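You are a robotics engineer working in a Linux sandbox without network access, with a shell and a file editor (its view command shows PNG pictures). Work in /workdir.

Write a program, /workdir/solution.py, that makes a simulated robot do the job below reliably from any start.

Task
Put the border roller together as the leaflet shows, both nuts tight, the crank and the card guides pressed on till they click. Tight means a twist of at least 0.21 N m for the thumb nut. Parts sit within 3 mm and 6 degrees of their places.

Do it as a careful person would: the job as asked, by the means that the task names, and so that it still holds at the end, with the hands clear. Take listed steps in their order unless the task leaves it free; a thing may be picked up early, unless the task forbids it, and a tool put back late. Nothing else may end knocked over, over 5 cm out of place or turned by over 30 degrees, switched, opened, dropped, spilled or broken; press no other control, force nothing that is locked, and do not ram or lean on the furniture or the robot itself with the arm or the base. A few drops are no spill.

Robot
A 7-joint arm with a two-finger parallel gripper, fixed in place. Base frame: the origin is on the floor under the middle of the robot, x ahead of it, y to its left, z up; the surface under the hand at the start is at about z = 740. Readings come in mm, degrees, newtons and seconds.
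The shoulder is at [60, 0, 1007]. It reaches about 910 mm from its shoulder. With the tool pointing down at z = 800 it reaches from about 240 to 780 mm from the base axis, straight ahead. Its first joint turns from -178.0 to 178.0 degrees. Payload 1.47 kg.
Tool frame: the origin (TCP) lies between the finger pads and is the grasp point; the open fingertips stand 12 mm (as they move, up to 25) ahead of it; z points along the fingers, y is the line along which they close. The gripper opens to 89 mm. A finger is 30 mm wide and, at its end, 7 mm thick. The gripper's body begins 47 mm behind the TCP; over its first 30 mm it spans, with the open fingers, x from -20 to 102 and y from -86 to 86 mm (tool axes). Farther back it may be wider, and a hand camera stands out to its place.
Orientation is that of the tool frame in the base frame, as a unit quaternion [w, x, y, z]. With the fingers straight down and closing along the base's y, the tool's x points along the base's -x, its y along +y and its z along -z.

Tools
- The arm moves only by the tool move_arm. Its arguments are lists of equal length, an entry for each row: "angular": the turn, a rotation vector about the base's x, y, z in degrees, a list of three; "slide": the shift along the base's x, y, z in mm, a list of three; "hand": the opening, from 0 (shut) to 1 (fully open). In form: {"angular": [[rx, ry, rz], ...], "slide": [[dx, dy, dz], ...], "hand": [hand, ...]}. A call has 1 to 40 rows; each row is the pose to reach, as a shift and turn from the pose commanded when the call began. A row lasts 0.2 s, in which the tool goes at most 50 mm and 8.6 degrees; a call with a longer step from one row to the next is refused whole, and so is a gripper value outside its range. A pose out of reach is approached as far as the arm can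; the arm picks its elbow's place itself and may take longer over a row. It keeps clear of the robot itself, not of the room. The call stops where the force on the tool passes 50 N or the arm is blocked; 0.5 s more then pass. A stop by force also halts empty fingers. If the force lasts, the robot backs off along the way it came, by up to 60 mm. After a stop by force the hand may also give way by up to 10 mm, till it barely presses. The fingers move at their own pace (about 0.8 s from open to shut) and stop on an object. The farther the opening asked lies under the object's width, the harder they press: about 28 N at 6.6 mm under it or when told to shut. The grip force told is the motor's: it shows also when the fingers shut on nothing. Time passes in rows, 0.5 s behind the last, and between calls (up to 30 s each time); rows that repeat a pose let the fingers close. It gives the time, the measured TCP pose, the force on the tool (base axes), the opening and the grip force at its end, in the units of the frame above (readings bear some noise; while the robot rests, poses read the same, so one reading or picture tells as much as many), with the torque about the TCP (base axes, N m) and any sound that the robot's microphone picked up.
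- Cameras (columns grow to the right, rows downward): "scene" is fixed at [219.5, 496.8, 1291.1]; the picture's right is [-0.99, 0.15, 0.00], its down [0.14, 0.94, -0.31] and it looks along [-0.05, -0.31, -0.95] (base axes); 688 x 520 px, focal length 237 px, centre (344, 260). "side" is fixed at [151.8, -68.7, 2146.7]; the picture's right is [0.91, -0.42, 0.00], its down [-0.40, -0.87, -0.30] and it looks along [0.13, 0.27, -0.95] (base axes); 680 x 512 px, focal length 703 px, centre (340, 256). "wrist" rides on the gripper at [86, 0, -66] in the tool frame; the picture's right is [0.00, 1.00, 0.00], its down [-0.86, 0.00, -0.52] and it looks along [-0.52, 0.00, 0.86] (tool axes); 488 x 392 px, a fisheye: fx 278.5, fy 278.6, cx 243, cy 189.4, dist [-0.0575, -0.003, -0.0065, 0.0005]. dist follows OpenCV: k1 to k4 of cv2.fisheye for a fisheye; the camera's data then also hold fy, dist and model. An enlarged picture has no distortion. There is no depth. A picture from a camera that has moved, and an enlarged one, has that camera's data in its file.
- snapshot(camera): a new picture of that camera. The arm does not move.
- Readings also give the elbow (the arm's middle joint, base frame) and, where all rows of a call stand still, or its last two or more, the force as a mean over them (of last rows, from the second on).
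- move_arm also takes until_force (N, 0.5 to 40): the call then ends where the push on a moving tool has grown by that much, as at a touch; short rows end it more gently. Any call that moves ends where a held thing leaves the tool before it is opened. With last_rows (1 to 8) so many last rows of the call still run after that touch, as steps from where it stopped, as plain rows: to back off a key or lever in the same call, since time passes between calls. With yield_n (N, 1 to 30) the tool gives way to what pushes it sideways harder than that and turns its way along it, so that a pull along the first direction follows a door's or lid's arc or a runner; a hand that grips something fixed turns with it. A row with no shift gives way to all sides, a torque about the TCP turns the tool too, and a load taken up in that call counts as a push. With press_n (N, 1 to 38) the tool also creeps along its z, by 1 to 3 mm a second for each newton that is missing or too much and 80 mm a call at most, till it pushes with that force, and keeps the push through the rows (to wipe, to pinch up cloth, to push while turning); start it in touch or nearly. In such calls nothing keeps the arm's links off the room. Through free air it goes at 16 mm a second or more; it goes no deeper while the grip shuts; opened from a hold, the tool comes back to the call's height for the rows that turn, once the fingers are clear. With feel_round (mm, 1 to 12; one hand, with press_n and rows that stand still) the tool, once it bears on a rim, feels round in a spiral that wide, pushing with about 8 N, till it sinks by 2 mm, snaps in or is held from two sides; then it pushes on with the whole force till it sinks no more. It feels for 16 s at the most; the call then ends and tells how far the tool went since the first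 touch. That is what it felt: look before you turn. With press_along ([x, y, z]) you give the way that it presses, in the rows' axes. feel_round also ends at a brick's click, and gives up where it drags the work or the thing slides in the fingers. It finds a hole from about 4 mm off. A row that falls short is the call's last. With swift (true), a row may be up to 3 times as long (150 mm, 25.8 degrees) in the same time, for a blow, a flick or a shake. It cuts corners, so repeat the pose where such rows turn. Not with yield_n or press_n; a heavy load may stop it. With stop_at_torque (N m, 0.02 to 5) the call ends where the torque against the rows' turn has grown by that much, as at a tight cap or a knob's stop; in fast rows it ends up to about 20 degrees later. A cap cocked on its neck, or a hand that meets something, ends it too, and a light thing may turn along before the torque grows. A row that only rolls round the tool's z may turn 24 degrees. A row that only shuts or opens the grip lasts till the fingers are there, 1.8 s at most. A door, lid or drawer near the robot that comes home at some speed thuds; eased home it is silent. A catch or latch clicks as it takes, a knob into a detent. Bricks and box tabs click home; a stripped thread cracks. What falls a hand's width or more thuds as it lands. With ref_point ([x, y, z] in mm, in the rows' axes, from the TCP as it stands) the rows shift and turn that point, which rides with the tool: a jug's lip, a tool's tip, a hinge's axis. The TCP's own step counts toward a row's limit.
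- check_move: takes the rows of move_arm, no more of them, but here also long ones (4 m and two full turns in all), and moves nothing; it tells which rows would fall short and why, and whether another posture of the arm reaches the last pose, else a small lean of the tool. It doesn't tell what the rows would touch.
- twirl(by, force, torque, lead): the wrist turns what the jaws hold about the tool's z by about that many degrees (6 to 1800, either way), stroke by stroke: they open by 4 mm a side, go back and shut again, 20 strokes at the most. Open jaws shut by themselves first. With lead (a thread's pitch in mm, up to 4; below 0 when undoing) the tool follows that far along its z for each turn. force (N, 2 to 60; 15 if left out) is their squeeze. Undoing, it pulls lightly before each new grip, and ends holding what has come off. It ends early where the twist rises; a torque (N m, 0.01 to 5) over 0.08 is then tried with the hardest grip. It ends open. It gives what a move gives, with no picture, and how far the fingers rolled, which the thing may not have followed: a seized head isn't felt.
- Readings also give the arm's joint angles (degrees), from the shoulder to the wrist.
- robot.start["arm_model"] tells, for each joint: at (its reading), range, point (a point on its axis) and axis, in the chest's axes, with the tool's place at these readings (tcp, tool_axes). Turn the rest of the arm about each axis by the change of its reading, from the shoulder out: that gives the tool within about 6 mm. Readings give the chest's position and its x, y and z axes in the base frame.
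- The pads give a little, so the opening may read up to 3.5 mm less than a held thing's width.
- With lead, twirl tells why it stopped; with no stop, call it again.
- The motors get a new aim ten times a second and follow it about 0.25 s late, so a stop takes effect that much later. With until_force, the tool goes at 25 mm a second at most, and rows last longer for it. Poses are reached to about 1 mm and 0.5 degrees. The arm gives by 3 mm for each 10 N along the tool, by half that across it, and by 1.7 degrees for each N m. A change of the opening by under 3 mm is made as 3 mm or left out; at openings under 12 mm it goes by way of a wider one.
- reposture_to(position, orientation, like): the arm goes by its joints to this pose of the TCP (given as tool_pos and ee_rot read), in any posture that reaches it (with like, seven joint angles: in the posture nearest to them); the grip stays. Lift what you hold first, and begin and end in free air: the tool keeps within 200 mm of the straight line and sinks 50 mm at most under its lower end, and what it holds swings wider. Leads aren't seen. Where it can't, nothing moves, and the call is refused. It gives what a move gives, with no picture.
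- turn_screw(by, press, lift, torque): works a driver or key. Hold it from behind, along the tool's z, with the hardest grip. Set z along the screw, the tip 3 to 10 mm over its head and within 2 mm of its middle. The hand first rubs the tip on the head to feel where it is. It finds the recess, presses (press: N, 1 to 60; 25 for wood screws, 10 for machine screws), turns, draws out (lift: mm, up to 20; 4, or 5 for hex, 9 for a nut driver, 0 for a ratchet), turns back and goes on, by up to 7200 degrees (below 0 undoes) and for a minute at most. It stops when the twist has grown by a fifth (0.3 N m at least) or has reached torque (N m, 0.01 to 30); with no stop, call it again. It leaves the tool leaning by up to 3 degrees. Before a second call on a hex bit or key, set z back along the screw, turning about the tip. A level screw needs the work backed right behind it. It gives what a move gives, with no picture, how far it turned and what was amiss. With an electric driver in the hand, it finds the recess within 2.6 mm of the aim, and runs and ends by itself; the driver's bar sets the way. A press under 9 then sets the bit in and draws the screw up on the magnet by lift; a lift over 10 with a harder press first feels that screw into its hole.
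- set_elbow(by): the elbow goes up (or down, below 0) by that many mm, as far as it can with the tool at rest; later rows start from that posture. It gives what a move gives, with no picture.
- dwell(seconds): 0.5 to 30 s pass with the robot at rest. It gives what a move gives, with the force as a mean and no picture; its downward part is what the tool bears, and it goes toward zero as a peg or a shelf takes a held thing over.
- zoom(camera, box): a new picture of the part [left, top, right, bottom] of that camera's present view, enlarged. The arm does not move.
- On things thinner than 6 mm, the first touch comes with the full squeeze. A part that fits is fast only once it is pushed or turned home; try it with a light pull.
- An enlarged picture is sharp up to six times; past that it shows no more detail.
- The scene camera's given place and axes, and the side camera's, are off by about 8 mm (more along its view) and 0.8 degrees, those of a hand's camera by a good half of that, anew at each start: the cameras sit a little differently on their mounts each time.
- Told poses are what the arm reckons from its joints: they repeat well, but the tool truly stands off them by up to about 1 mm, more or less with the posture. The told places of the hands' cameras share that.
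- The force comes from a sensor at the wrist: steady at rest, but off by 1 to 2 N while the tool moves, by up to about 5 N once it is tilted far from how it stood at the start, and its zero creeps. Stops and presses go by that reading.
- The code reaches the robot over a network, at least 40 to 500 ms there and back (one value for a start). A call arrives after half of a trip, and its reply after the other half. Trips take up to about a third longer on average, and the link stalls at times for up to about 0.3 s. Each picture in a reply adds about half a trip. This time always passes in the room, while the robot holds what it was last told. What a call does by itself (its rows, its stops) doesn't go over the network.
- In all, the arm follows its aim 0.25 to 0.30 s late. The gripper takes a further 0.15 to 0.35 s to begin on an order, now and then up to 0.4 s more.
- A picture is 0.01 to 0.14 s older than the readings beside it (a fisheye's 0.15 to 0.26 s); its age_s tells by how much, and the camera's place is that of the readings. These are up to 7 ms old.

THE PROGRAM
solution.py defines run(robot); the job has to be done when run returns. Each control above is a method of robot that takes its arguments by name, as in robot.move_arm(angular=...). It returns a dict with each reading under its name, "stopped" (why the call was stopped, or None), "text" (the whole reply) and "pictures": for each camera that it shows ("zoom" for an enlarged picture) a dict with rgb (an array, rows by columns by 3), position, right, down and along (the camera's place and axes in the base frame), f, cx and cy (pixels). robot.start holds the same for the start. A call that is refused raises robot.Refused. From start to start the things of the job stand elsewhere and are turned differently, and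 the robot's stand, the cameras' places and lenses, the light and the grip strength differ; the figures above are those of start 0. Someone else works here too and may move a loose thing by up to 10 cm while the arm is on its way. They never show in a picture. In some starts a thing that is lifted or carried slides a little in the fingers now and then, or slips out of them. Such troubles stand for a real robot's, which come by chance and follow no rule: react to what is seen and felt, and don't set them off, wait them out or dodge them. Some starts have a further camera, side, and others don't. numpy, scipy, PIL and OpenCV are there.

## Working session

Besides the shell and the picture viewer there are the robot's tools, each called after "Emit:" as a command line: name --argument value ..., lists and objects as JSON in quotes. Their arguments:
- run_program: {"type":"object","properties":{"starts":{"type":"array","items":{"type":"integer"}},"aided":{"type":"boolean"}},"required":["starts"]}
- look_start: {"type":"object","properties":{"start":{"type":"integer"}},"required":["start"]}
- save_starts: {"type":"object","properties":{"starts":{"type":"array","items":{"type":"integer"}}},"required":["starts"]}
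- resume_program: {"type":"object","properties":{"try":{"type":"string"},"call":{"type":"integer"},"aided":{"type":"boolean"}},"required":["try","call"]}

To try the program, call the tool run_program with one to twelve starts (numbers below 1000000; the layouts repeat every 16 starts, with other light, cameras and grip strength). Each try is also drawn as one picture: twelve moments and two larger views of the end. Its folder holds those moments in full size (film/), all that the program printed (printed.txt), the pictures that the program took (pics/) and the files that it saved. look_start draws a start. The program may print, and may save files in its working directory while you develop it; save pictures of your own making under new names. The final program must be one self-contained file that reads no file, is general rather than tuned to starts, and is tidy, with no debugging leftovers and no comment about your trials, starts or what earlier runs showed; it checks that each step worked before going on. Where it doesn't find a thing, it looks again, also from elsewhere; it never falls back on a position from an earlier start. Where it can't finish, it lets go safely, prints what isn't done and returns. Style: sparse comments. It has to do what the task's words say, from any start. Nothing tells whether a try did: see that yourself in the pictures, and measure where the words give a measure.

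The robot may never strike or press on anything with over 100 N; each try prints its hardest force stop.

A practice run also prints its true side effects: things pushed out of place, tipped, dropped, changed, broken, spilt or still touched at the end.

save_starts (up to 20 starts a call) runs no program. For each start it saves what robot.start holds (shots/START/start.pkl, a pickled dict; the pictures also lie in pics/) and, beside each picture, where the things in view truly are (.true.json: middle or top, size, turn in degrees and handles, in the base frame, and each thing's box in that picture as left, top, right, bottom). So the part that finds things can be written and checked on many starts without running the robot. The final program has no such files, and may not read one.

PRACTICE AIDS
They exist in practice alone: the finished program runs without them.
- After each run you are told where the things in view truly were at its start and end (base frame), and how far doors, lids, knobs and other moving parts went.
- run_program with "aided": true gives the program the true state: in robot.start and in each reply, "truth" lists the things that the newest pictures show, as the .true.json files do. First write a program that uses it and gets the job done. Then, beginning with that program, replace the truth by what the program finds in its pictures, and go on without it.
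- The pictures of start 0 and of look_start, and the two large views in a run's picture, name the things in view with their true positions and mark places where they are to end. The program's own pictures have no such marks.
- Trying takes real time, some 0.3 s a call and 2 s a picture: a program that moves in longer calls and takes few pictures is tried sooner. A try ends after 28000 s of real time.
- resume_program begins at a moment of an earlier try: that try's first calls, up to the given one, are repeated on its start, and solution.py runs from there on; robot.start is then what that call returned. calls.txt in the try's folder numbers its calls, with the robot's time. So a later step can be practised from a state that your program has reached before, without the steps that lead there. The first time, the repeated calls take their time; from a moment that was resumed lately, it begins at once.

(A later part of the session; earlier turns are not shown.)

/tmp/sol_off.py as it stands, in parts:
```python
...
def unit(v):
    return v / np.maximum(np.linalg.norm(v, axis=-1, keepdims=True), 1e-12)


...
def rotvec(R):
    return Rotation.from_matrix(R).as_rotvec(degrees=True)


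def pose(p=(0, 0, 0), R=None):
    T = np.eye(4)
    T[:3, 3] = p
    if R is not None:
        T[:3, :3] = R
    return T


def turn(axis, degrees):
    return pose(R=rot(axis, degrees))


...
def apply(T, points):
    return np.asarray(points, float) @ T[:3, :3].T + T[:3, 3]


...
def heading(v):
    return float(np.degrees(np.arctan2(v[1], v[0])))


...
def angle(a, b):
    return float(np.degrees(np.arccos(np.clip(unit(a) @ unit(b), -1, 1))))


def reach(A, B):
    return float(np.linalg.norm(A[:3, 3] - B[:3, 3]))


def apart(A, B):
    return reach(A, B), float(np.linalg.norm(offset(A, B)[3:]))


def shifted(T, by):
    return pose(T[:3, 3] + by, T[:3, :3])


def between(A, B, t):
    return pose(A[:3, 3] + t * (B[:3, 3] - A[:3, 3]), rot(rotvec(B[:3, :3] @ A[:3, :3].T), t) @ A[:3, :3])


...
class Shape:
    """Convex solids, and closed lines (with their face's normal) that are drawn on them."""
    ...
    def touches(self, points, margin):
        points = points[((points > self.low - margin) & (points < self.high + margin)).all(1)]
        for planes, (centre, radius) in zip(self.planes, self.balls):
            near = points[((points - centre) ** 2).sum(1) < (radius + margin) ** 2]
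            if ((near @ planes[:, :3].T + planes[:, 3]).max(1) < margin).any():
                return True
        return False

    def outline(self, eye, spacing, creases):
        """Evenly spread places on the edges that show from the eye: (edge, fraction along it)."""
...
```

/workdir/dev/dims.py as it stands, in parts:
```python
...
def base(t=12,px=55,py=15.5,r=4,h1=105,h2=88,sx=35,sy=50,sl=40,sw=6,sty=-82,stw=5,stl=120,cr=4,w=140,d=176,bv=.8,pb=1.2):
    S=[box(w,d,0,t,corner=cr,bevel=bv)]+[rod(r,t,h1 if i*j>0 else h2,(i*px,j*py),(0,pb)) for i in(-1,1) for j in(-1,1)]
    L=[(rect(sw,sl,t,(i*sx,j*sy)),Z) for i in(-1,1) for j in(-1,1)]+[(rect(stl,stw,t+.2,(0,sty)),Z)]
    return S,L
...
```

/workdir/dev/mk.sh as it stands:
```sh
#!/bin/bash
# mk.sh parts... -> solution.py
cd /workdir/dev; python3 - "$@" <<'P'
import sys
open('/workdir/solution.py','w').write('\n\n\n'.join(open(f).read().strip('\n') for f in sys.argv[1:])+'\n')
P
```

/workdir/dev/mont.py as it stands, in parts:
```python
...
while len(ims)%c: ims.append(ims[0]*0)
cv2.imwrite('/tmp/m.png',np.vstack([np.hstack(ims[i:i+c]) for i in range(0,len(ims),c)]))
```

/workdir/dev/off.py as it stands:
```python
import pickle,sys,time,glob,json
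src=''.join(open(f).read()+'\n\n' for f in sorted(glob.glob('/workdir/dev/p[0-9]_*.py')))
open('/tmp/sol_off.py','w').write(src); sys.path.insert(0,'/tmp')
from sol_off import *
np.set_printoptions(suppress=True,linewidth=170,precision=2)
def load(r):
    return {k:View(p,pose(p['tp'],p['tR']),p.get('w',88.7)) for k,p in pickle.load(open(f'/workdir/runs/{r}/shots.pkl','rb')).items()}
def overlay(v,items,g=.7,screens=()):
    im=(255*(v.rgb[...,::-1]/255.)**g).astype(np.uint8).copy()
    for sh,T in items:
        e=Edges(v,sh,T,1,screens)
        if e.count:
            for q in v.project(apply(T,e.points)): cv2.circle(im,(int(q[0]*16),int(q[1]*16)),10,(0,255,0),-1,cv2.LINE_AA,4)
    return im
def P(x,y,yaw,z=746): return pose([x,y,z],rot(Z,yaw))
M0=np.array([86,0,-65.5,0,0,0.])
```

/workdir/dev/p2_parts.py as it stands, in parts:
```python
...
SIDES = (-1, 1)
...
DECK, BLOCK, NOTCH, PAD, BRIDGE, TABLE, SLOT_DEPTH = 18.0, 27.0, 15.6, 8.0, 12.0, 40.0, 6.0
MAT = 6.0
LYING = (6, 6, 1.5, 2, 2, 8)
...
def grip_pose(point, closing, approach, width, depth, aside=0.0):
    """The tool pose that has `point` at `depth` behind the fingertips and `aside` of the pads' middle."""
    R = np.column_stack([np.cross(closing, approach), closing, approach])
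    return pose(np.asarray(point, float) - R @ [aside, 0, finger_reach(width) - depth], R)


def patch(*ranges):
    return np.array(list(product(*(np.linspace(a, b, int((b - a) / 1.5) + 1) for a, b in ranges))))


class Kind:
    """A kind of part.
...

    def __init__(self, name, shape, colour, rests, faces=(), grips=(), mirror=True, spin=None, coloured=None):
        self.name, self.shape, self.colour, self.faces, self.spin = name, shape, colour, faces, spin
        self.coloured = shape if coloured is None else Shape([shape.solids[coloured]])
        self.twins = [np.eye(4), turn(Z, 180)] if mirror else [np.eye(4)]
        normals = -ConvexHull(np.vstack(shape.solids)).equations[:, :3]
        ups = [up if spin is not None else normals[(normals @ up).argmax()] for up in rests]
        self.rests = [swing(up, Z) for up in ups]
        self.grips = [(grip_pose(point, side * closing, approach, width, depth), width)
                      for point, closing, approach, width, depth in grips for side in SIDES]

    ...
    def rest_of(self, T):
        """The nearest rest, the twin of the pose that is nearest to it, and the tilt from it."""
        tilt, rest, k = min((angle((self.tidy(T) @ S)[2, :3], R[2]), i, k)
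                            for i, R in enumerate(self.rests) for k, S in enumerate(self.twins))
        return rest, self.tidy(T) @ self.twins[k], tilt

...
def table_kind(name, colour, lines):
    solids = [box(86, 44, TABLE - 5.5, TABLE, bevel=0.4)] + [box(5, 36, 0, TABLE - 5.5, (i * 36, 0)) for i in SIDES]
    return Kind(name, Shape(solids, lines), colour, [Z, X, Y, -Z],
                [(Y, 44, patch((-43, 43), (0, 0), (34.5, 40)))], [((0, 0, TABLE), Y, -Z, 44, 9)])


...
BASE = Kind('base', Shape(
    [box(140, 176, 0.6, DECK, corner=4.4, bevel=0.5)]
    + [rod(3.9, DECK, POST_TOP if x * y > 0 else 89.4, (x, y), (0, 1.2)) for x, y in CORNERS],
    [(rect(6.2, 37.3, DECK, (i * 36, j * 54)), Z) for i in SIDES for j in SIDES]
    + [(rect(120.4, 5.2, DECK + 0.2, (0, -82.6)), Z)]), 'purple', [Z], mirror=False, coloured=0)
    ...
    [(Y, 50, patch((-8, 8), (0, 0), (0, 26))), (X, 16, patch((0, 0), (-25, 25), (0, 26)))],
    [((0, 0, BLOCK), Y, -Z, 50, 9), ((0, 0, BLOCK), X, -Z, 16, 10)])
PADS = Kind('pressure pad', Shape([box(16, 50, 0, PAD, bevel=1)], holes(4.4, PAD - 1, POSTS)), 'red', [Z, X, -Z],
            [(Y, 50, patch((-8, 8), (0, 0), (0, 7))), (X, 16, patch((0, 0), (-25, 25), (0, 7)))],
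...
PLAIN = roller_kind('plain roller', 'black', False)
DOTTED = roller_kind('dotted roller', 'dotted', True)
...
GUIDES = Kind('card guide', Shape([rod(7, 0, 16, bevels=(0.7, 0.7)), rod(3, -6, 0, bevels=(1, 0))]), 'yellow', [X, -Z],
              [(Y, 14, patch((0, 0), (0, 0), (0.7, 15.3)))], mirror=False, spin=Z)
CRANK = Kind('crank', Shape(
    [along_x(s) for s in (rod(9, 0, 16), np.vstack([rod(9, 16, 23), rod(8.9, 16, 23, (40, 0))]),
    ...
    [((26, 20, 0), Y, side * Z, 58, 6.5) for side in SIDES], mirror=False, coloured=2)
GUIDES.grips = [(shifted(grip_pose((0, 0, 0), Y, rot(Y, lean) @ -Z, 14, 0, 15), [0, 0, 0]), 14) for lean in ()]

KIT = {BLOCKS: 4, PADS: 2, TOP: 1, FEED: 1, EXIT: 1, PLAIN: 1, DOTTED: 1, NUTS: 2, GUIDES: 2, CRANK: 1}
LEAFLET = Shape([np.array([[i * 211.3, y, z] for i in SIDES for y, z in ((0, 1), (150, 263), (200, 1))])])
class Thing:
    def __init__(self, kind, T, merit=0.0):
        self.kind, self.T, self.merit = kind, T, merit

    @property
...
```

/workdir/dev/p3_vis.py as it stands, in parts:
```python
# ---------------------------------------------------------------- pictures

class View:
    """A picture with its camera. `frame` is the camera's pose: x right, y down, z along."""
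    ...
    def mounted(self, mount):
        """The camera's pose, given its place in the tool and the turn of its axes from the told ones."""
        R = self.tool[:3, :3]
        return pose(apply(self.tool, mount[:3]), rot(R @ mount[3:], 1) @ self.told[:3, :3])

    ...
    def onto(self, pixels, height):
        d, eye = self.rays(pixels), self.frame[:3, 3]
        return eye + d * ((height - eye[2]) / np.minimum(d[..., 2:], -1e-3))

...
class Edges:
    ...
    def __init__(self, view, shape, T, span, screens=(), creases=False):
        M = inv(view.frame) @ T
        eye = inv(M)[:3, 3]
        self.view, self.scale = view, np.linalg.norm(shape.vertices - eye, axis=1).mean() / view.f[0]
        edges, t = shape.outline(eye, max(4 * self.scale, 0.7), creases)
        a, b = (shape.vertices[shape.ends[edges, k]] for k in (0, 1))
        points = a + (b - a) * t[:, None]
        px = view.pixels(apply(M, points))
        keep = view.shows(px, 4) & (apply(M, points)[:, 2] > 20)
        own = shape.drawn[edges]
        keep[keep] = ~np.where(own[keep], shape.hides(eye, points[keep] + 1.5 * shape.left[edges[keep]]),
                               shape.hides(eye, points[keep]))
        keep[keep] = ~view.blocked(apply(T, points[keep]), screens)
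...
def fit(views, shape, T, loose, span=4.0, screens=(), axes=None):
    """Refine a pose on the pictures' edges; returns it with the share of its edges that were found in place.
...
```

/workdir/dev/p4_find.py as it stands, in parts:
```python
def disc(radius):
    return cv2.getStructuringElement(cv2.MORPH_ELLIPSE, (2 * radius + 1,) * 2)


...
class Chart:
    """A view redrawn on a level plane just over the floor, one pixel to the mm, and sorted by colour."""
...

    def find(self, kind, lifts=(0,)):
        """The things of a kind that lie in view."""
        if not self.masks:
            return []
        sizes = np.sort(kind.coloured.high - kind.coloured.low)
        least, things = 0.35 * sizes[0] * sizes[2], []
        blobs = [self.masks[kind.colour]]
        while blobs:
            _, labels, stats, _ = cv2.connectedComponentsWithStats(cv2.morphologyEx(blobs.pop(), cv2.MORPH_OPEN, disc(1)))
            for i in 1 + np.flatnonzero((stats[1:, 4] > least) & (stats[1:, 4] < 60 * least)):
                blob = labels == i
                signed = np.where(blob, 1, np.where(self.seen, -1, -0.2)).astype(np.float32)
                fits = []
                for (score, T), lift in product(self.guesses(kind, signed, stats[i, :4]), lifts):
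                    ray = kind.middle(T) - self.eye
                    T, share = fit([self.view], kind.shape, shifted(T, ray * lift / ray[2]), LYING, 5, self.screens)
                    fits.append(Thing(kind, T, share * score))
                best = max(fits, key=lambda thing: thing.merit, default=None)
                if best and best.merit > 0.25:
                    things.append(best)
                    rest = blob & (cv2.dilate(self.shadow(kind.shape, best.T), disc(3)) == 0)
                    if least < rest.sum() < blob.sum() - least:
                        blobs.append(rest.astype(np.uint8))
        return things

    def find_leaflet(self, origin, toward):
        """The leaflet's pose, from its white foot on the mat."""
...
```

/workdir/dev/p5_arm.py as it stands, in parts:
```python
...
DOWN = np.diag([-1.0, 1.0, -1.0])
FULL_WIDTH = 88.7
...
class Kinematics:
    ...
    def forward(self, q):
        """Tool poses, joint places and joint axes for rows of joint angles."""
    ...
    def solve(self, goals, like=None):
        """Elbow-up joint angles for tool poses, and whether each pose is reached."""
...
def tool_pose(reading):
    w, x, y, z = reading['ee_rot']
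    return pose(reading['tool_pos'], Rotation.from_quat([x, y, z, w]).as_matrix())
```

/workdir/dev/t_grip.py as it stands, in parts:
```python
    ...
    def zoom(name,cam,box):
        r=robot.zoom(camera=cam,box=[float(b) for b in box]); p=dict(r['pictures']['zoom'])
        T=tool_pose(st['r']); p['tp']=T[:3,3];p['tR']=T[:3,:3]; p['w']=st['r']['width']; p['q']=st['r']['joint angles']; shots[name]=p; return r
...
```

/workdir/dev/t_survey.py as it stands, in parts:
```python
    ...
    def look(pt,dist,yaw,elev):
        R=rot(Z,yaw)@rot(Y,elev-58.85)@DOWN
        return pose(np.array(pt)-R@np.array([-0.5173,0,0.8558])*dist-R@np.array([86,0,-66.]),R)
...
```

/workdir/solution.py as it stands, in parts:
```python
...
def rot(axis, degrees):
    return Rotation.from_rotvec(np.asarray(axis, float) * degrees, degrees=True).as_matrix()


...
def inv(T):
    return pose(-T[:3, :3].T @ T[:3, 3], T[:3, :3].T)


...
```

```bash
cd /workdir; python3 - <<'E'
p='dev/p3_vis.py'; s=open(p).read()
s=s.replace("shape.outline(eye, max(4 * self.scale, 0.7), creases)","shape.outline(eye, np.clip(4 * self.scale, 0.7, shape.radius / 8), creases)")
open(p,'w').write(s)

p='dev/p2_parts.py'; s=open(p).read()
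s=s.replace('''    return Kind(name, Shape(solids, lines), colour, [Z, X, Y, -Z],
                [(Y, 44, patch((-43, 43), (0, 0), (34.5, 40)))], [((0, 0, TABLE), Y, -Z, 44, 9)])''',
'''    faces = [(Y, 44, patch((-20, 20), (0, 0), (34.5, 40))), (X, 77, patch((0, 0), (-18, 18), (0, 30)))]
    faces += [(Y, 36, patch((i * 36 - 2.5, i * 36 + 2.5), (0, 0), (0, 30))) for i in SIDES]
    return Kind(name, Shape(solids, lines), colour, [Z, X, Y, -Z], faces, [((0, 0, TABLE), Y, -Z, 44, 9)])''')
s=s.replace("'red', [Z, X, -Z],","'red', [Z, X],")
s=s.replace("[((0, 0, BLOCK), Y, -Z, 50, 9), ((0, 0, BLOCK), X, -Z, 16, 10)])","[((0, 0, BLOCK), Y, -Z, 50, 8.5)])")
s=s.replace('''              [(Y, 14, patch((0, 0), (0, 0), (0.7, 15.3)))], mirror=False, spin=Z)''','''              [(Y, 14, patch((0, 0), (0, 0), (0.7, 15.3)))], mirror=False, spin=Z)
GUIDES.grips = [(grip_pose((-5.5, 0, 10.5), -Y, rot(Y, -65) @ -X, 14, 0, -15), 14)]''')
s=s.replace('''GUIDES.grips = [(shifted(grip_pose((0, 0, 0), Y, rot(Y, lean) @ -Z, 14, 0, 15), [0, 0, 0]), 14) for lean in ()]\n''','')
open(p,'w').write(s)
E
cat >> dev/p5_arm.py <<'E'


class Mishap(Exception):
    """Something went otherwise than planned; the step is taken up again from a fresh look."""


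class Arm:
    def __init__(self, robot):
        self.robot, self.reading, self.kin = robot, robot.start, Kinematics(robot.start)
        self.opening, self.gripped = 1.0, None
        self.lens = View(robot.start['pictures']['wrist'])
        self.camera = inv(self.T) @ self.lens.told
        self.mount = np.r_[self.camera[:3, 3], 0, 0, 0]

    @property
    def T(self):
        return tool_pose(self.reading)

    @property
    def width(self):
        return self.reading['width']

    @property
    def force(self):
        return np.array(self.reading['contact_force'])

    @property
    def joints(self):
        return np.array(self.reading['joint angles'])

    def call(self, control, **arguments):
        self.reading = getattr(self.robot, control)(**arguments)
        if self.gripped and self.width < self.gripped - min(6, self.gripped / 2):
            self.gripped = None
            raise Mishap('the part slipped out of the fingers')
        return self.reading['stopped']

    def rows(self, poses, **options):
        T = self.T
        return self.call('move_arm', slide=[(P[:3, 3] - T[:3, 3]).tolist() for P in poses],
                         angular=[rotvec(P[:3, :3] @ T[:3, :3].T).tolist() for P in poses],
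                         hand=[self.opening] * len(poses), **options)

    def line(self, goal, pace=30.0, **options):
        """Straight to a pose at `pace` mm a row; returns why it stopped short, if it did."""
        far, turned = apart(self.T, goal)
        n = int(np.clip(np.ceil(max(far / pace, turned / 7)), 1, 38))
        return self.rows([between(self.T, goal, min(i / n, 1)) for i in range(1, n + (1 if options else 3))], **options)

    def go(self, goal, pace=30.0):
        stopped = self.line(goal, pace)
        if stopped or reach(self.T, goal) > 5:
            raise Mishap(f'the arm did not get there ({stopped})')

    def settle(self, goal):
        for _ in range(3):
            far, turned = apart(self.T, goal)
            if far < 0.12 and turned < 0.1:
                break
            self.go(goal)

    def feel(self, goal, force, pace=5.0):
        """Straight toward a pose until something is touched; returns whether it was."""
        return bool(self.line(goal, pace, until_force=force))

    def rise(self, by):
        self.line(shifted(self.T, by * Z), 15)

    def jaws(self, width):
        self.gripped, self.opening = None, min(1.0, width / FULL_WIDTH)
        self.rows([self.T] * 2)

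    def grip(self, width):
        """Shut the fingers; returns whether they hold something of that width."""
        self.jaws(0)
        if -4.5 < self.width - width < 1.5:
            self.gripped = self.width
        return self.gripped is not None

    def swing_to(self, goal, q):
        """By the joints, in short stretches so that the path is the one that was checked."""
        start = self.joints
        n = int(np.ceil(max(abs(q[0] - start[0]) / 45, np.abs(q - start).max() / 100, 1)))
        for i in range(1, n + 1):
            like = start + (q - start) * i / n
            P = goal if i == n else self.kin.forward(like[None])[0][0]
            x, y, z, w = Rotation.from_matrix(P[:3, :3]).as_quat()
            try:
                stopped = self.call('reposture_to', position=P[:3, 3].tolist(), orientation=[w, x, y, z], like=like.tolist())
            except self.robot.Refused:
                path = start + (q - start) * np.linspace(i - 1, i, 21)[1:, None] / n
                stopped = self.rows(list(self.kin.forward(path)[0]))
            if stopped:
                raise Mishap(f'the arm was stopped on its way ({stopped})')

    def aim(self, point, distance, yaw, elevation):
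        """The tool pose from which the hand camera looks at a point."""
        R = rot(Z, yaw) @ rot(Y, elevation - 90 + angle(self.camera[:3, 2], Z)) @ DOWN
        return pose(point - R @ (self.mount[:3] + distance * self.camera[:3, 2]), R)

    def view(self, box=None):
        if box is None:
            picture = self.robot.snapshot(camera='wrist')['pictures']['wrist']
        else:
            picture = self.robot.zoom(camera='wrist', box=[round(float(v)) for v in box])['pictures']['zoom']
        view = View(picture, self.T, self.width)
        view.frame = view.mounted(self.mount)
        return view

    def view_of(self, points, margin):
        """An enlarged picture that takes in these points."""
        local = apply(inv(self.T @ pose(self.mount[:3], self.camera[:3, :3])), points)
        pixels = self.lens.pixels(local).clip(0, self.lens.size)
        half = np.ptp(pixels, axis=0).max() / 2 + margin * self.lens.f[0] / np.linalg.norm(local, axis=1).mean()
        half = round(np.clip(half, 42, 160))
        middle = np.clip((pixels.min(0) + pixels.max(0)) / 2, half, self.lens.size - half).round()
        return self.view([*(middle - half), *(middle + half)])
E
cat > dev/p6_bench.py <<'E'
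# ---------------------------------------------------------------- the bench: what lies where, and free ways

class Bench:
    def __init__(self, robot):
        self.arm = Arm(robot)
        self.floor, self.base, self.leaflet = 740 + MAT, None, None
        self.things, self.clutter, self.mounted, self.charts = [], [], [], []
        self.held = None

    def fixed(self):
        items = [(kind.shape, self.base @ T) for kind, T in self.mounted]
        return items + [(shape, T) for shape, T in ((BASE.shape, self.base), (LEAFLET, self.leaflet)) if T is not None]

    def obstacles(self, but=None, clutter=True):
        things = [(thing.kind.shape, thing.T) for thing in self.things if thing is not but and thing.sure]
        return things + self.fixed() + self.clutter * clutter

    def clear(self, T, width, margin, obstacles, load=None, floor=None):
        """Whether the hand, and what it holds, keeps a margin from the floor and the obstacles."""
        points = apply(T, hand(width).skin)
        if points[:, 2].min() < (self.floor + margin if floor is None else floor):
            return False
        if load is not None:
            points = np.vstack([points, apply(T @ load.T, load.kind.shape.skin)])
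        return not touching(points, obstacles, margin)

    def postures(self, poses):
        """Joint angles for tool poses, and how awkward each is (infinite if out of the question)."""
        kin = self.arm.kin
        q, reached = kin.solve(poses)
        room = np.minimum(q - kin.range[:, 0], kin.range[:, 1] - q).min(1)
        cost = np.abs(q[:, 2]) / 20 + np.maximum(0, 30 - room) / 6 + np.maximum(0, -15 - q[:, 1]) / 6
        cost += np.maximum(0, 50 - q[:, 3]) / 6
        for i, joints in enumerate(kin.forward(q)[1]):
            links = np.vstack([np.linspace(joints[3], joints[5], 8), np.linspace(joints[5], apply(poses[i], -200 * Z), 3)])
            if not reached[i] or room[i] < 7 or links[:, 2].min() < self.floor + 90 or not self.roomy(links):
                cost[i] = np.inf
        return q, cost

    def roomy(self, links):
        if self.leaflet is None:
            return True
        local = apply(inv(self.leaflet), links)
        return np.abs(local[:, 0]).max() < 500 and not LEAFLET.touches(local, 65)

    def travel(self, goal):
        """To a tool pose by a way that is clear of all that is known."""
        arm, obstacles = self.arm, self.obstacles()
        width, start = arm.width, arm.T

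        def free(path, margin):
            return all(self.clear(P, width, margin, obstacles, self.held) for P in path)

        def straight(A, B):
            far, turned = apart(A, B)
            n = int(max(far / 12, turned / 4)) + 1
            return free([between(A, B, i / n) for i in range(1, n)], 2)

        def via(T, height, radius):
            out = (T[:3, 3] - arm.kin.shoulder) * [1, 1, 0]
            inward = np.clip(np.linalg.norm(out), 300, radius) - np.linalg.norm(out)
            return shifted(T, unit(out) * inward + Z * max(0, self.floor + height - T[2, 3]))

        q, cost = self.postures([goal])
        if not np.isfinite(cost[0]):
            raise Mishap('a pose is out of reach')
        if np.abs(q[0] - arm.joints).max() < 25 and straight(start, goal):
            return arm.go(goal)
        for height, radius in ((0, 900), (110, 700), (160, 680), (160, 560), (220, 500), (300, 440)):
            A, B = (via(T, height, radius) if height else T for T in (start, goal))
            (qa, qb), cost = self.postures([A, B])
            if not np.isfinite(cost).all() or not (straight(start, A) and straight(B, goal)):
                continue
            qa = arm.kin.solve([A], arm.joints)[0][0]
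            n = int(np.abs((qb - qa) * [3, 3, 2, 2, 1, 1, 1]).max() / 8) + 2
            if free(arm.kin.forward(np.linspace(qa, qb, n))[0], 15):
                if reach(A, start) > 1:
                    arm.go(A)
                arm.swing_to(B, qb)
                return arm.go(goal)
        raise Mishap('there is no free way')

    def vantage(self, point, distance, yaw, elevation):
        """The reachable pose nearest to the one asked for from which the camera looks at a point."""
        options = list(product((0, 30, -30, 60, -60, 100, -100, 140, -140, 180), (0, 15, -15, 30, -30), (0, 80)))
        options = [o for o in options if 35 <= elevation + o[1] <= 110]
        poses = [self.arm.aim(point, distance + d, yaw + y, elevation + e) for y, e, d in options]
        cost = self.postures(poses)[1] + [abs(y) / 30 + abs(e) / 10 + d / 25 for y, e, d in options]
        obstacles = self.obstacles()
        for i in np.argsort(cost):
            if np.isfinite(cost[i]) and self.clear(poses[i], FULL_WIDTH, 18, obstacles):
                return poses[i]
        raise Mishap('a place cannot be looked at')

    def bearing(self, point):
        return heading(point - self.arm.kin.shoulder)

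    def overlook(self, point, distance=400):
        self.travel(self.vantage(point, distance, self.bearing(point) + 180, 95))

    def find_base(self):
        """Look down on the bench, first where the fixed camera shows purple, until the base is seen."""
        arm = self.arm
        scene = View(arm.robot.start['pictures']['scene'])
        h, s, v = cv2.split(cv2.cvtColor(cv2.GaussianBlur(scene.rgb, (0, 0), 1).astype(np.float32), cv2.COLOR_RGB2HSV))
        purple = np.argwhere((h > 258) & (h < 330) & (s > 0.25) & (v > 25))[:, ::-1]
        first = self.bearing(np.median(scene.onto(purple, self.floor), axis=0) if len(purple) > 50 else arm.T[:3, 3])
        for aside in (0, 25, -25, 55, -55):
            point = np.r_[arm.kin.shoulder[:2], self.floor] + rot(Z, first + aside) @ [490, 0, 0]
            self.overlook(point)
            chart = Chart(arm.view(), self.floor)
            bases = [base for base in chart.find(BASE) if base.merit > 0.4]
            if self.leaflet is None:
                self.leaflet = chart.find_leaflet(arm.kin.shoulder, first + aside)
            if bases and self.leaflet is not None:
                self.base = max(bases, key=lambda base: base.merit).T
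                return
        raise Mishap('the base is not to be seen')

    def calibrate(self):
        """Measure the camera's mounting and the base from all round."""
        arm, views = self.arm, []
        for yaw, elevation in ((180, 90), (110, 52), (40, 70), (250, 52), (320, 75), (200, 60)):
            middle = apply(self.base, 35 * Z)
            self.travel(self.vantage(middle, 270, self.bearing(middle) + yaw, elevation))
            views.append(arm.view_of(apply(self.base, BASE.shape.vertices), 12))
        fits = [fit([view], BASE.shape, self.base, (10, 10, 6, 1, 1, 3), 12) for view in views]
        good = [(view, T) for view, (T, share) in zip(views, fits) if share > 0.45]
        if len(good) < 4:
            raise Mishap('the base was not seen well')
        mount, T, error = calibrate(*zip(*good), arm.mount)
        if error > 0.45:
            raise Mishap('the views of the base do not agree')
        T, end = max((fit_turned(views, T, mount, yaw) for yaw in (0, 180)), key=lambda f: f[1])
        arm.mount, self.floor = mount, T[2, 3]
        self.base = pose(T[:3, 3], rot(Z, heading(T[:, 0])))

    def survey(self, attempt=0):
        """Look over the whole bench and list the loose parts."""
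        arm, found, self.charts = self.arm, [], []
        arm.jaws(FULL_WIDTH)
        places = ([(-260, -170), (0, -170), (260, -170)], [(380, -60), (130, -250), (-130, -250), (-380, -60)],
                  [(-420, -260), (-130, -80), (130, -80), (420, -260)])[attempt % 3]
        for place in places:
            self.overlook(apply(self.leaflet, [*place, 0]), 380)
            if attempt == 0 and place[0] == 0:
                self.leaflet = Chart(arm.view(), self.floor).find_leaflet(arm.kin.shoulder, heading(self.leaflet[:, 1]))
            for left, top in product((50, 220), (10, 150)):
                self.charts.append(Chart(arm.view([left, top, left + 215, top + 215]), self.floor, self.fixed()))
        self.things, self.clutter = [], []
        for chart in self.charts:
            found += self.detect(chart)
            self.note_clutter(chart)
        self.take_stock(found)

    def wanted(self, kind):
        return KIT[kind] - sum(mounted is kind for mounted, _ in self.mounted)

    def detect(self, chart, kinds=KIT):
        return [thing for kind in kinds if self.wanted(kind) for thing in chart.find(kind)]

    def take_stock(self, found):
        """Add the best of overlapping finds to the list of things."""
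        for thing in sorted(found, key=lambda thing: -thing.merit):
            others = [(other.kind.shape, other.T) for other in self.things]
            if not touching(apply(thing.T, thing.kind.shape.skin), others, -1):
                thing.sure = sum(other.kind is thing.kind for other in self.things) < self.wanted(thing.kind)
                self.things.append(thing)

    def note_clutter(self, chart):
        """Wooden things are obstacles as high as the roller cradle."""
        if not chart.masks:
            return
        wood = cv2.morphologyEx(cv2.morphologyEx(chart.masks['wood'], cv2.MORPH_OPEN, disc(2)), cv2.MORPH_CLOSE, disc(8))
        for contour in cv2.findContours(wood, cv2.RETR_EXTERNAL, cv2.CHAIN_APPROX_SIMPLE)[0]:
            frame = cv2.minAreaRect(contour)
            if 20 < min(frame[1]) and max(frame[1]) < 170 and cv2.contourArea(contour) > 900:
                corners = chart.place(cv2.boxPoints(frame))
                height = 28 if min(frame[1]) > 60 else 15
                self.clutter.append((Shape([np.vstack([corners - 10 * Z, corners + (height - 10) * Z])]), np.eye(4)))


def touching(points, obstacles, margin):
    for shape, T in obstacles:
        near = points[((points - apply(T, shape.middle)) ** 2).sum(1) < (shape.radius + margin) ** 2]
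        if len(near) and shape.touches(apply(inv(T), near), margin):
            return True
    return False


def fit_turned(views, T, mount, yaw):
    for view in views:
        view.frame = view.mounted(mount)
    return fit(views, BASE.shape, T @ turn(Z, yaw), (1, 1, 1, 0.2, 0.2, 0.5), 1.5)
E
python3 - <<'E'
p='/workdir/dev/p2_parts.py'; s=open(p).read()
s=s.replace("        self.kind, self.T, self.merit = kind, T, merit\n","        self.kind, self.T, self.merit, self.sure = kind, T, merit, True\n")
s=s.replace("mirror=True, spin=None, coloured=None):","mirror=True, spin=None, coloured=None):")
open(p,'w').write(s)
p='/workdir/dev/p4_find.py'; s=open(p).read()
s=s.replace("    def find(self, kind, lifts=(0,)):","    def find(self, kind):")
s=s.replace("        blobs = [self.masks[kind.colour]]\n","        blobs, lifts = [self.masks[kind.colour]], (0, CRADLE) if kind in (PLAIN, DOTTED) else (0,)\n")
s=s.replace("fits.append(Thing(kind, T, share * score))","fits.append(Thing(kind, T, share * score * (0.9 if kind.rest_of(T)[0] else 1)))")
open(p,'w').write(s)
E
sed -i 's/^MAT = 6.0/MAT, CRADLE = 6.0, 7.0/' dev/p2_parts.py
cat > dev/dbg.py <<'E'
import pickle,time as _t,traceback,os
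np.set_printoptions(suppress=True,linewidth=170,precision=2)
class Spy:
    def __init__(s,robot): s.r=robot; s.start=robot.start; s.Refused=robot.Refused; s.n=0; s.truth=robot.start.get('truth',[]); s.pics=0
    def __getattr__(s,name):
        f=getattr(s.r,name)
        def g(**a):
            s.n+=1
            try: r=f(**a)
            except s.Refused as e:
                print('   REFUSED',s.n,name,str(e)[:200]); raise
            if r.get('truth'): s.truth=r['truth']
            if r.get('stopped') and 'until_force' not in a: print('   stop',s.n,name,r['stopped'][:160])
            return r
        return g
VIEWS=[]
_view=Arm.view
def view(self,box=None):
    v=_view(self,box); VIEWS.append((self.robot.n,v.rgb,v.f,v.c,v.dist,v.frame,v.told,v.tool,self.width)); v.n=self.robot.n; return v
Arm.view=view
def dump(extra=None): pickle.dump((VIEWS,extra),open('views.pkl','wb'))
E
cat > dev/t_1.py <<'E'
def run(robot):
    robot=Spy(robot); b=Bench(robot); t=_t.process_time()
    try:
        b.find_base(); print('base',b.base[:3,3],heading(b.base[:,0]),robot.n,_t.process_time()-t)
        b.calibrate(); print('cal',b.arm.mount,b.base[:3,3],heading(b.base[:,0]),robot.n,_t.process_time()-t)
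        b.survey(); print('survey',robot.n,_t.process_time()-t)
        for k in KIT:
            line=k.name[:5]+':'
            for th in b.things:
                if th.kind is k:
                    tr=[np.linalg.norm(np.array(x['centre'])-th.middle) for x in robot.start['truth'] if x['name']==k.name]
                    line+=' %.2f/%d/%s'%(th.merit,k.rest_of(th.T)[0],'%.0f'%min(tr) if tr else '-')
            print(line,end=' | ')
    except Exception: traceback.print_exc()
    dump((b.base,b.leaflet,b.floor,robot.start['truth']))
E
cd dev; ./mk.sh p[1-6]_*.py dbg.py t_1.py; cd ..; python3 -c "import solution; print(len(solution.hand(50).skin))"
```

```text
8050
```

Emit:
run_program --starts '[0,13,15]' --aided true

```text
start 0: the program ran to its end; ended at 53 s after 37 calls; force stops 0; side effects: none; picture: runs/009_start0/film.png
truly, at the start (base frame, mm): roller base middle [359.0, 303.0, 798.0], turned 52.0 degrees; bearing block middle [354.0, 506.0, 759.0], turned -23.0 degrees; bearing block middle [87.0, 451.0, 759.0], turned 80.0 degrees; bearing block middle [59.0, 399.0, 759.0], turned -124.0 degrees; bearing block middle [27.0, 495.0, 759.0], turned -95.0 degrees; pressure pad middle [178.0, 303.0, 750.0], turned 30.0 degrees; pressure pad middle [563.0, -14.0, 750.0], turned -49.0 degrees; plain roller middle [497.0, 129.0, 766.0], turned 45.0 degrees; dotted roller middle [546.0, 166.0, 766.0], turned 45.0 degrees; feed table middle [255.0, 418.0, 766.0], turned 140.0 degrees; exit table middle [112.0, 562.0, 766.0], turned 89.0 degrees; top bridge middle [243.0, 648.0, 752.0], turned 54.0 degrees; card guide middle [154.0, 358.0, 753.0], turned 138.0 degrees; card guide middle [486.0, 332.0, 753.0], turned -136.0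 degrees; thumb nut middle [463.0, -35.0, 755.0], turned 153.0 degrees; thumb nut middle [480.0, 32.0, 755.0], turned 71.0 degrees
truly, at the end (base frame, mm): roller base middle [359.0, 303.0, 798.0], turned 52.0 degrees; bearing block middle [354.0, 506.0, 759.0], turned -23.0 degrees; bearing block middle [87.0, 451.0, 759.0], turned 80.0 degrees; bearing block middle [59.0, 399.0, 759.0], turned -124.0 degrees; bearing block middle [27.0, 495.0, 759.0], turned -95.0 degrees; pressure pad middle [178.0, 303.0, 750.0], turned 30.0 degrees; pressure pad middle [563.0, -14.0, 750.0], turned -49.0 degrees; plain roller middle [497.0, 129.0, 766.0], turned 45.0 degrees; dotted roller middle [546.0, 166.0, 766.0], turned 45.0 degrees; feed table middle [255.0, 418.0, 766.0], turned 140.0 degrees; exit table middle [112.0, 562.0, 766.0], turned 89.0 degrees; top bridge middle [243.0, 648.0, 752.0], turned 54.0 degrees; card guide middle [154.0, 358.0, 753.0], turned 138.0 degrees; card guide middle [486.0, 332.0, 753.0], turned -136.0 degrees; thumb nut middle [463.0, -35.0, 755.0], turned 153.0 degrees; thumb nut middle [480.0, 32.0, 755.0], turned 71.0 degrees
base [363.9  302.98 744.06] 51.52893876786995 4 1.7810546759999997
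cal [ 84.36  -5.02 -68.24   0.     0.18  -0.28] [358.52 303.01 744.09] 51.93470023277392 23 3.347367476
Traceback (most recent call last):
  File "solution.py", line 1076, in run
    b.survey(); print('survey',robot.n,_t.process_time()-t)
    ~~~~~~~~^^
  File "solution.py", line 996, in survey
    self.overlook(apply(self.leaflet, [*place, 0]), 380)
                  ~~~~~^^^^^^^^^^^^^^^^^^^^^^^^^^^
  File "solution.py", line 49, in apply
    return np.asarray(points, float) @ T[:3, :3].T + T[:3, 3]
                                       ~^^^^^^^^
TypeError: 'NoneType' object is not subscriptable

start 13: the program ran to its end; ended at 0 s after 0 calls; force stops 0; side effects: none; picture: runs/009_start13/film.png
truly, at the start (base frame, mm): roller base middle [457.0, -111.0, 798.0], turned -90.0 degrees; bearing block middle [328.0, -219.0, 759.0], turned 123.0 degrees; bearing block middle [372.0, 62.0, 759.0], turned 42.0 degrees; bearing block middle [335.0, 274.0, 758.0], turned -47.0 degrees; bearing block middle [270.0, 165.0, 759.0], turned 14.0 degrees; pressure pad middle [583.0, -237.0, 750.0], turned 149.0 degrees; pressure pad middle [398.0, -488.0, 750.0], turned 160.0 degrees; plain roller middle [411.0, -361.0, 766.0], turned 0.0 degrees; dotted roller middle [471.0, -370.0, 766.0], turned 0.0 degrees; feed table middle [282.0, -32.0, 766.0], turned 98.0 degrees; exit table middle [447.0, 172.0, 766.0], turned 100.0 degrees; top bridge middle [629.0, 130.0, 752.0], turned 3.0 degrees; card guide middle [516.0, -292.0, 753.0], turned 135.0 degrees; card guide middle [524.0, 18.0, 753.0], turned -34.0 degrees; thumb nut middle [298.0, -444.0, 755.0], turned -137.0 degrees; thumb nut middle [503.0, -483.0, 755.0], turned -119.0 degrees
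truly, at the end (base frame, mm): roller base middle [457.0, -111.0, 798.0], turned -90.0 degrees; bearing block middle [328.0, -219.0, 759.0], turned 123.0 degrees; bearing block middle [372.0, 62.0, 759.0], turned 42.0 degrees; bearing block middle [335.0, 274.0, 758.0], turned -47.0 degrees; bearing block middle [270.0, 165.0, 759.0], turned 14.0 degrees; pressure pad middle [583.0, -237.0, 750.0], turned 149.0 degrees; pressure pad middle [398.0, -488.0, 750.0], turned 160.0 degrees; plain roller middle [411.0, -361.0, 766.0], turned 0.0 degrees; dotted roller middle [471.0, -370.0, 766.0], turned 0.0 degrees; feed table middle [282.0, -32.0, 766.0], turned 98.0 degrees; exit table middle [447.0, 172.0, 766.0], turned 100.0 degrees; top bridge middle [629.0, 130.0, 752.0], turned 3.0 degrees; card guide middle [516.0, -292.0, 753.0], turned 135.0 degrees; card guide middle [524.0, 18.0, 753.0], turned -34.0 degrees; thumb nut middle [298.0, -444.0, 755.0], turned -137.0 degrees; thumb nut middle [503.0, -483.0, 755.0], turned -119.0 degrees
Traceback (most recent call last):
  File "solution.py", line 1074, in run
    b.find_base(); print('base',b.base[:3,3],heading(b.base[:,0]),robot.n,_t.process_time()-t)
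    ~~~~~~~~~~~^^
  File "solution.py", line 961, in find_base
    self.overlook(point)
    ~~~~~~~~~~~~~^^^^^^^
  File "solution.py", line 950, in overlook
    self.travel(self.vantage(point, distance, self.bearing(point) + 180, 95))
    ~~~~~~~~~~~^^^^^^^^^^^^^^^^^^^^^^^^^^^^^^^^^^^^^^^^^^^^^^^^^^^^^^^^^^^^^^
  File "solution.py", line 932, in travel
    raise Mishap('there is no free way')
<run_path>.Mishap: there is no free way

start 15: the program ran to its end; ended at 63 s after 45 calls; force stops 0; side effects: none; picture: runs/009_start15/film.png
truly, at the start (base frame, mm): roller base middle [513.0, 298.0, 798.0], turned -80.0 degrees; bearing block middle [593.0, 540.0, 759.0], turned -116.0 degrees; bearing block middle [307.0, 516.0, 759.0], turned 31.0 degrees; bearing block middle [187.0, 550.0, 758.0], turned 161.0 degrees; bearing block middle [366.0, 635.0, 759.0], turned -59.0 degrees; pressure pad middle [703.0, 329.0, 750.0], turned -60.0 degrees; pressure pad middle [656.0, -11.0, 750.0], turned -176.0 degrees; plain roller middle [689.0, 144.0, 766.0], turned 42.0 degrees; dotted roller middle [739.0, 179.0, 766.0], turned 42.0 degrees; feed table middle [436.0, 477.0, 766.0], turned 102.0 degrees; exit table middle [236.0, 689.0, 760.0], turned -144.0 degrees; top bridge middle [462.0, 580.0, 752.0], turned -48.0 degrees; card guide middle [654.0, 340.0, 753.0], turned 172.0 degrees; card guide middle [396.0, 385.0, 753.0], turned 17.0 degrees; thumb nut middle [814.0, 84.0, 755.0], turned 78.0 degrees; thumb nut middle [749.0, 42.0, 755.0], turned 54.0 degrees
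truly, at the end (base frame, mm): roller base middle [513.0, 298.0, 798.0], turned -80.0 degrees; bearing block middle [593.0, 540.0, 759.0], turned -116.0 degrees; bearing block middle [307.0, 516.0, 759.0], turned 31.0 degrees; bearing block middle [187.0, 550.0, 758.0], turned 161.0 degrees; bearing block middle [366.0, 635.0, 759.0], turned -59.0 degrees; pressure pad middle [703.0, 329.0, 750.0], turned -60.0 degrees; pressure pad middle [656.0, -11.0, 750.0], turned -176.0 degrees; plain roller middle [689.0, 144.0, 766.0], turned 42.0 degrees; dotted roller middle [739.0, 179.0, 766.0], turned 42.0 degrees; feed table middle [436.0, 477.0, 766.0], turned 102.0 degrees; exit table middle [236.0, 689.0, 760.0], turned -144.0 degrees; top bridge middle [462.0, 580.0, 752.0], turned -48.0 degrees; card guide middle [654.0, 340.0, 753.0], turned 172.0 degrees; card guide middle [396.0, 385.0, 753.0], turned 17.0 degrees; thumb nut middle [814.0, 84.0, 755.0], turned 78.0 degrees; thumb nut middle [749.0, 42.0, 755.0], turned 54.0 degrees
base [516.91 298.63 746.02] 100.61793443764152 6 3.027042089
cal [ 79.39   2.91 -56.56  -0.14   0.54  -0.47] [513.66 298.23 745.17] -79.26687915547086 27 4.611683271
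survey 45 34.249461085
beari: 0.65/0/1 0.62/0/2 0.54/0/1 0.49/0/1 | press: 0.76/0/6 0.70/0/5 0.57/0/6 | top b: 0.84/0/2 0.80/0/2 | feed : 0.82/0/2 | exit : 0.59/3/5 0.54/3/6 | plain: 0.73/0/11 0.28/0/306 | dotte: 0.49/0/14 | thumb: 0.68/0/3 0.62/0/3 0.56/0/2 | card : 0.80/0/2 0.69/0/1 0.29/0/282 0.29/0/257 0.27/0/263 0.25/0/272 | crank: 0.75/0/- |
```

```bash
cd /workdir; cat >> dev/off.py <<'E'
def views(r):
    V,extra=pickle.load(open(f'/workdir/runs/{r}/views.pkl','rb')); out={}
    for n,rgb,f,c,dist,frame,told,tool,w in V:
        v=View(dict(rgb=rgb,f=f[0],fy=f[1],cx=c[0],cy=c[1],position=told[:3,3],right=told[:3,0],down=told[:3,1],along=told[:3,2]),tool,w)
        v.c,v.dist,v.frame=c,dist,frame; out[n]=v
    return out,extra
def sheet(ims,cols=4,size=488):
    ims=[cv2.resize(i,None,fx=size/max(i.shape[:2]),fy=size/max(i.shape[:2]),interpolation=cv2.INTER_AREA) for i in ims]
    ims=[np.pad(i,((0,size-i.shape[0]),(0,size-i.shape[1]),(0,0))) for i in ims]
    while len(ims)%cols: ims.append(ims[0]*0)
    cv2.imwrite('/tmp/m.png',np.vstack([np.hstack(ims[i:i+cols]) for i in range(0,len(ims),cols)]))
def label(im,t): cv2.putText(im,str(t),(4,22),0,.7,(0,255,255),2); return im
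E
cat > /tmp/e.py <<'E'
import sys; sys.path.insert(0,'/workdir/dev')
from off import *
V,ex=views('009_start0')
sheet([label(overlay(v,[(BASE.shape,ex[0])]),n) for n,v in list(V.items())[:12]],4,400)
E
python3 /tmp/e.py; cat runs/009_start0/calls.txt | cut -c1-150 | head -30
```

```text
1 2.3 s reposture_to
2 4.4 s reposture_to
3 5.8 s move_arm
4 6.1 s snapshot
5 10.1 s move_arm
6 10.3 s zoom
7 12.7 s reposture_to
8 14.1 s move_arm
9 14.4 s zoom
10 17.4 s reposture_to
11 18.9 s move_arm
12 19.2 s zoom
13 22.5 s reposture_to
14 25.4 s reposture_to
15 26.9 s move_arm
16 27.2 s zoom
17 30.3 s reposture_to
18 31.7 s move_arm
19 32.0 s zoom
20 34.6 s reposture_to
21 36.9 s reposture_to
22 38.3 s move_arm
23 38.7 s zoom
24 40.8 s move_arm
25 42.9 s reposture_to
26 44.4 s move_arm
27 44.6 s zoom
28 45.1 s zoom
29 45.6 s zoom
30 46.1 s zoom
```

View /tmp/m.png

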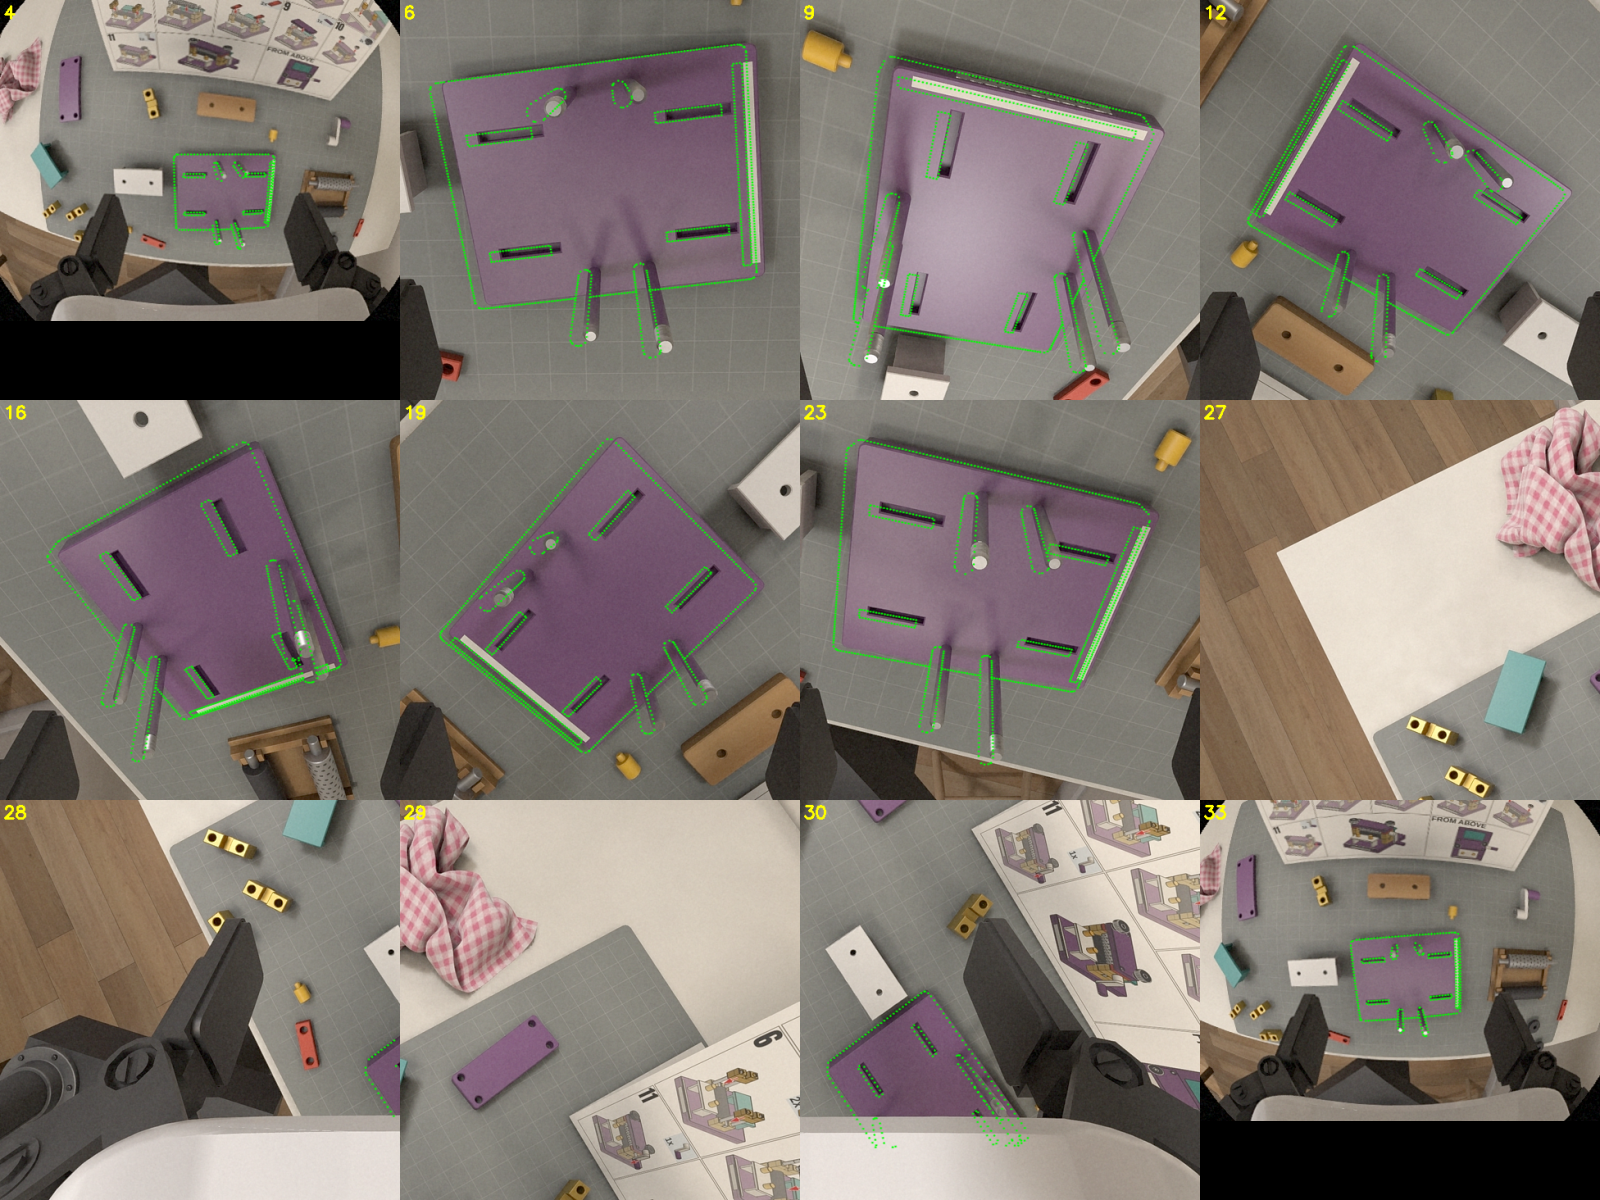

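```bash
cd /workdir; cat > /tmp/e.py <<'E'
import sys; sys.path.insert(0,'/workdir/dev')
from off import *
V,ex=views('009_start0')
out=[]
for n in (4,33):
    c=Chart(V[n],746); im=np.zeros_like(c.rgb,dtype=np.uint8)
    for k,col in dict(mat=(90,90,90),wood=(40,80,130),purple=(200,0,200),red=(0,0,255),teal=(200,200,0),yellow=(0,255,255),white=(255,255,255),black=(255,0,0),dotted=(0,255,0)).items(): im[c.masks[k]>0]=col
    out+= [c.rgb[...,::-1].astype(np.uint8),im]
sheet(out,4,450)
E
python3 /tmp/e.py
```

```text
(no output)
```

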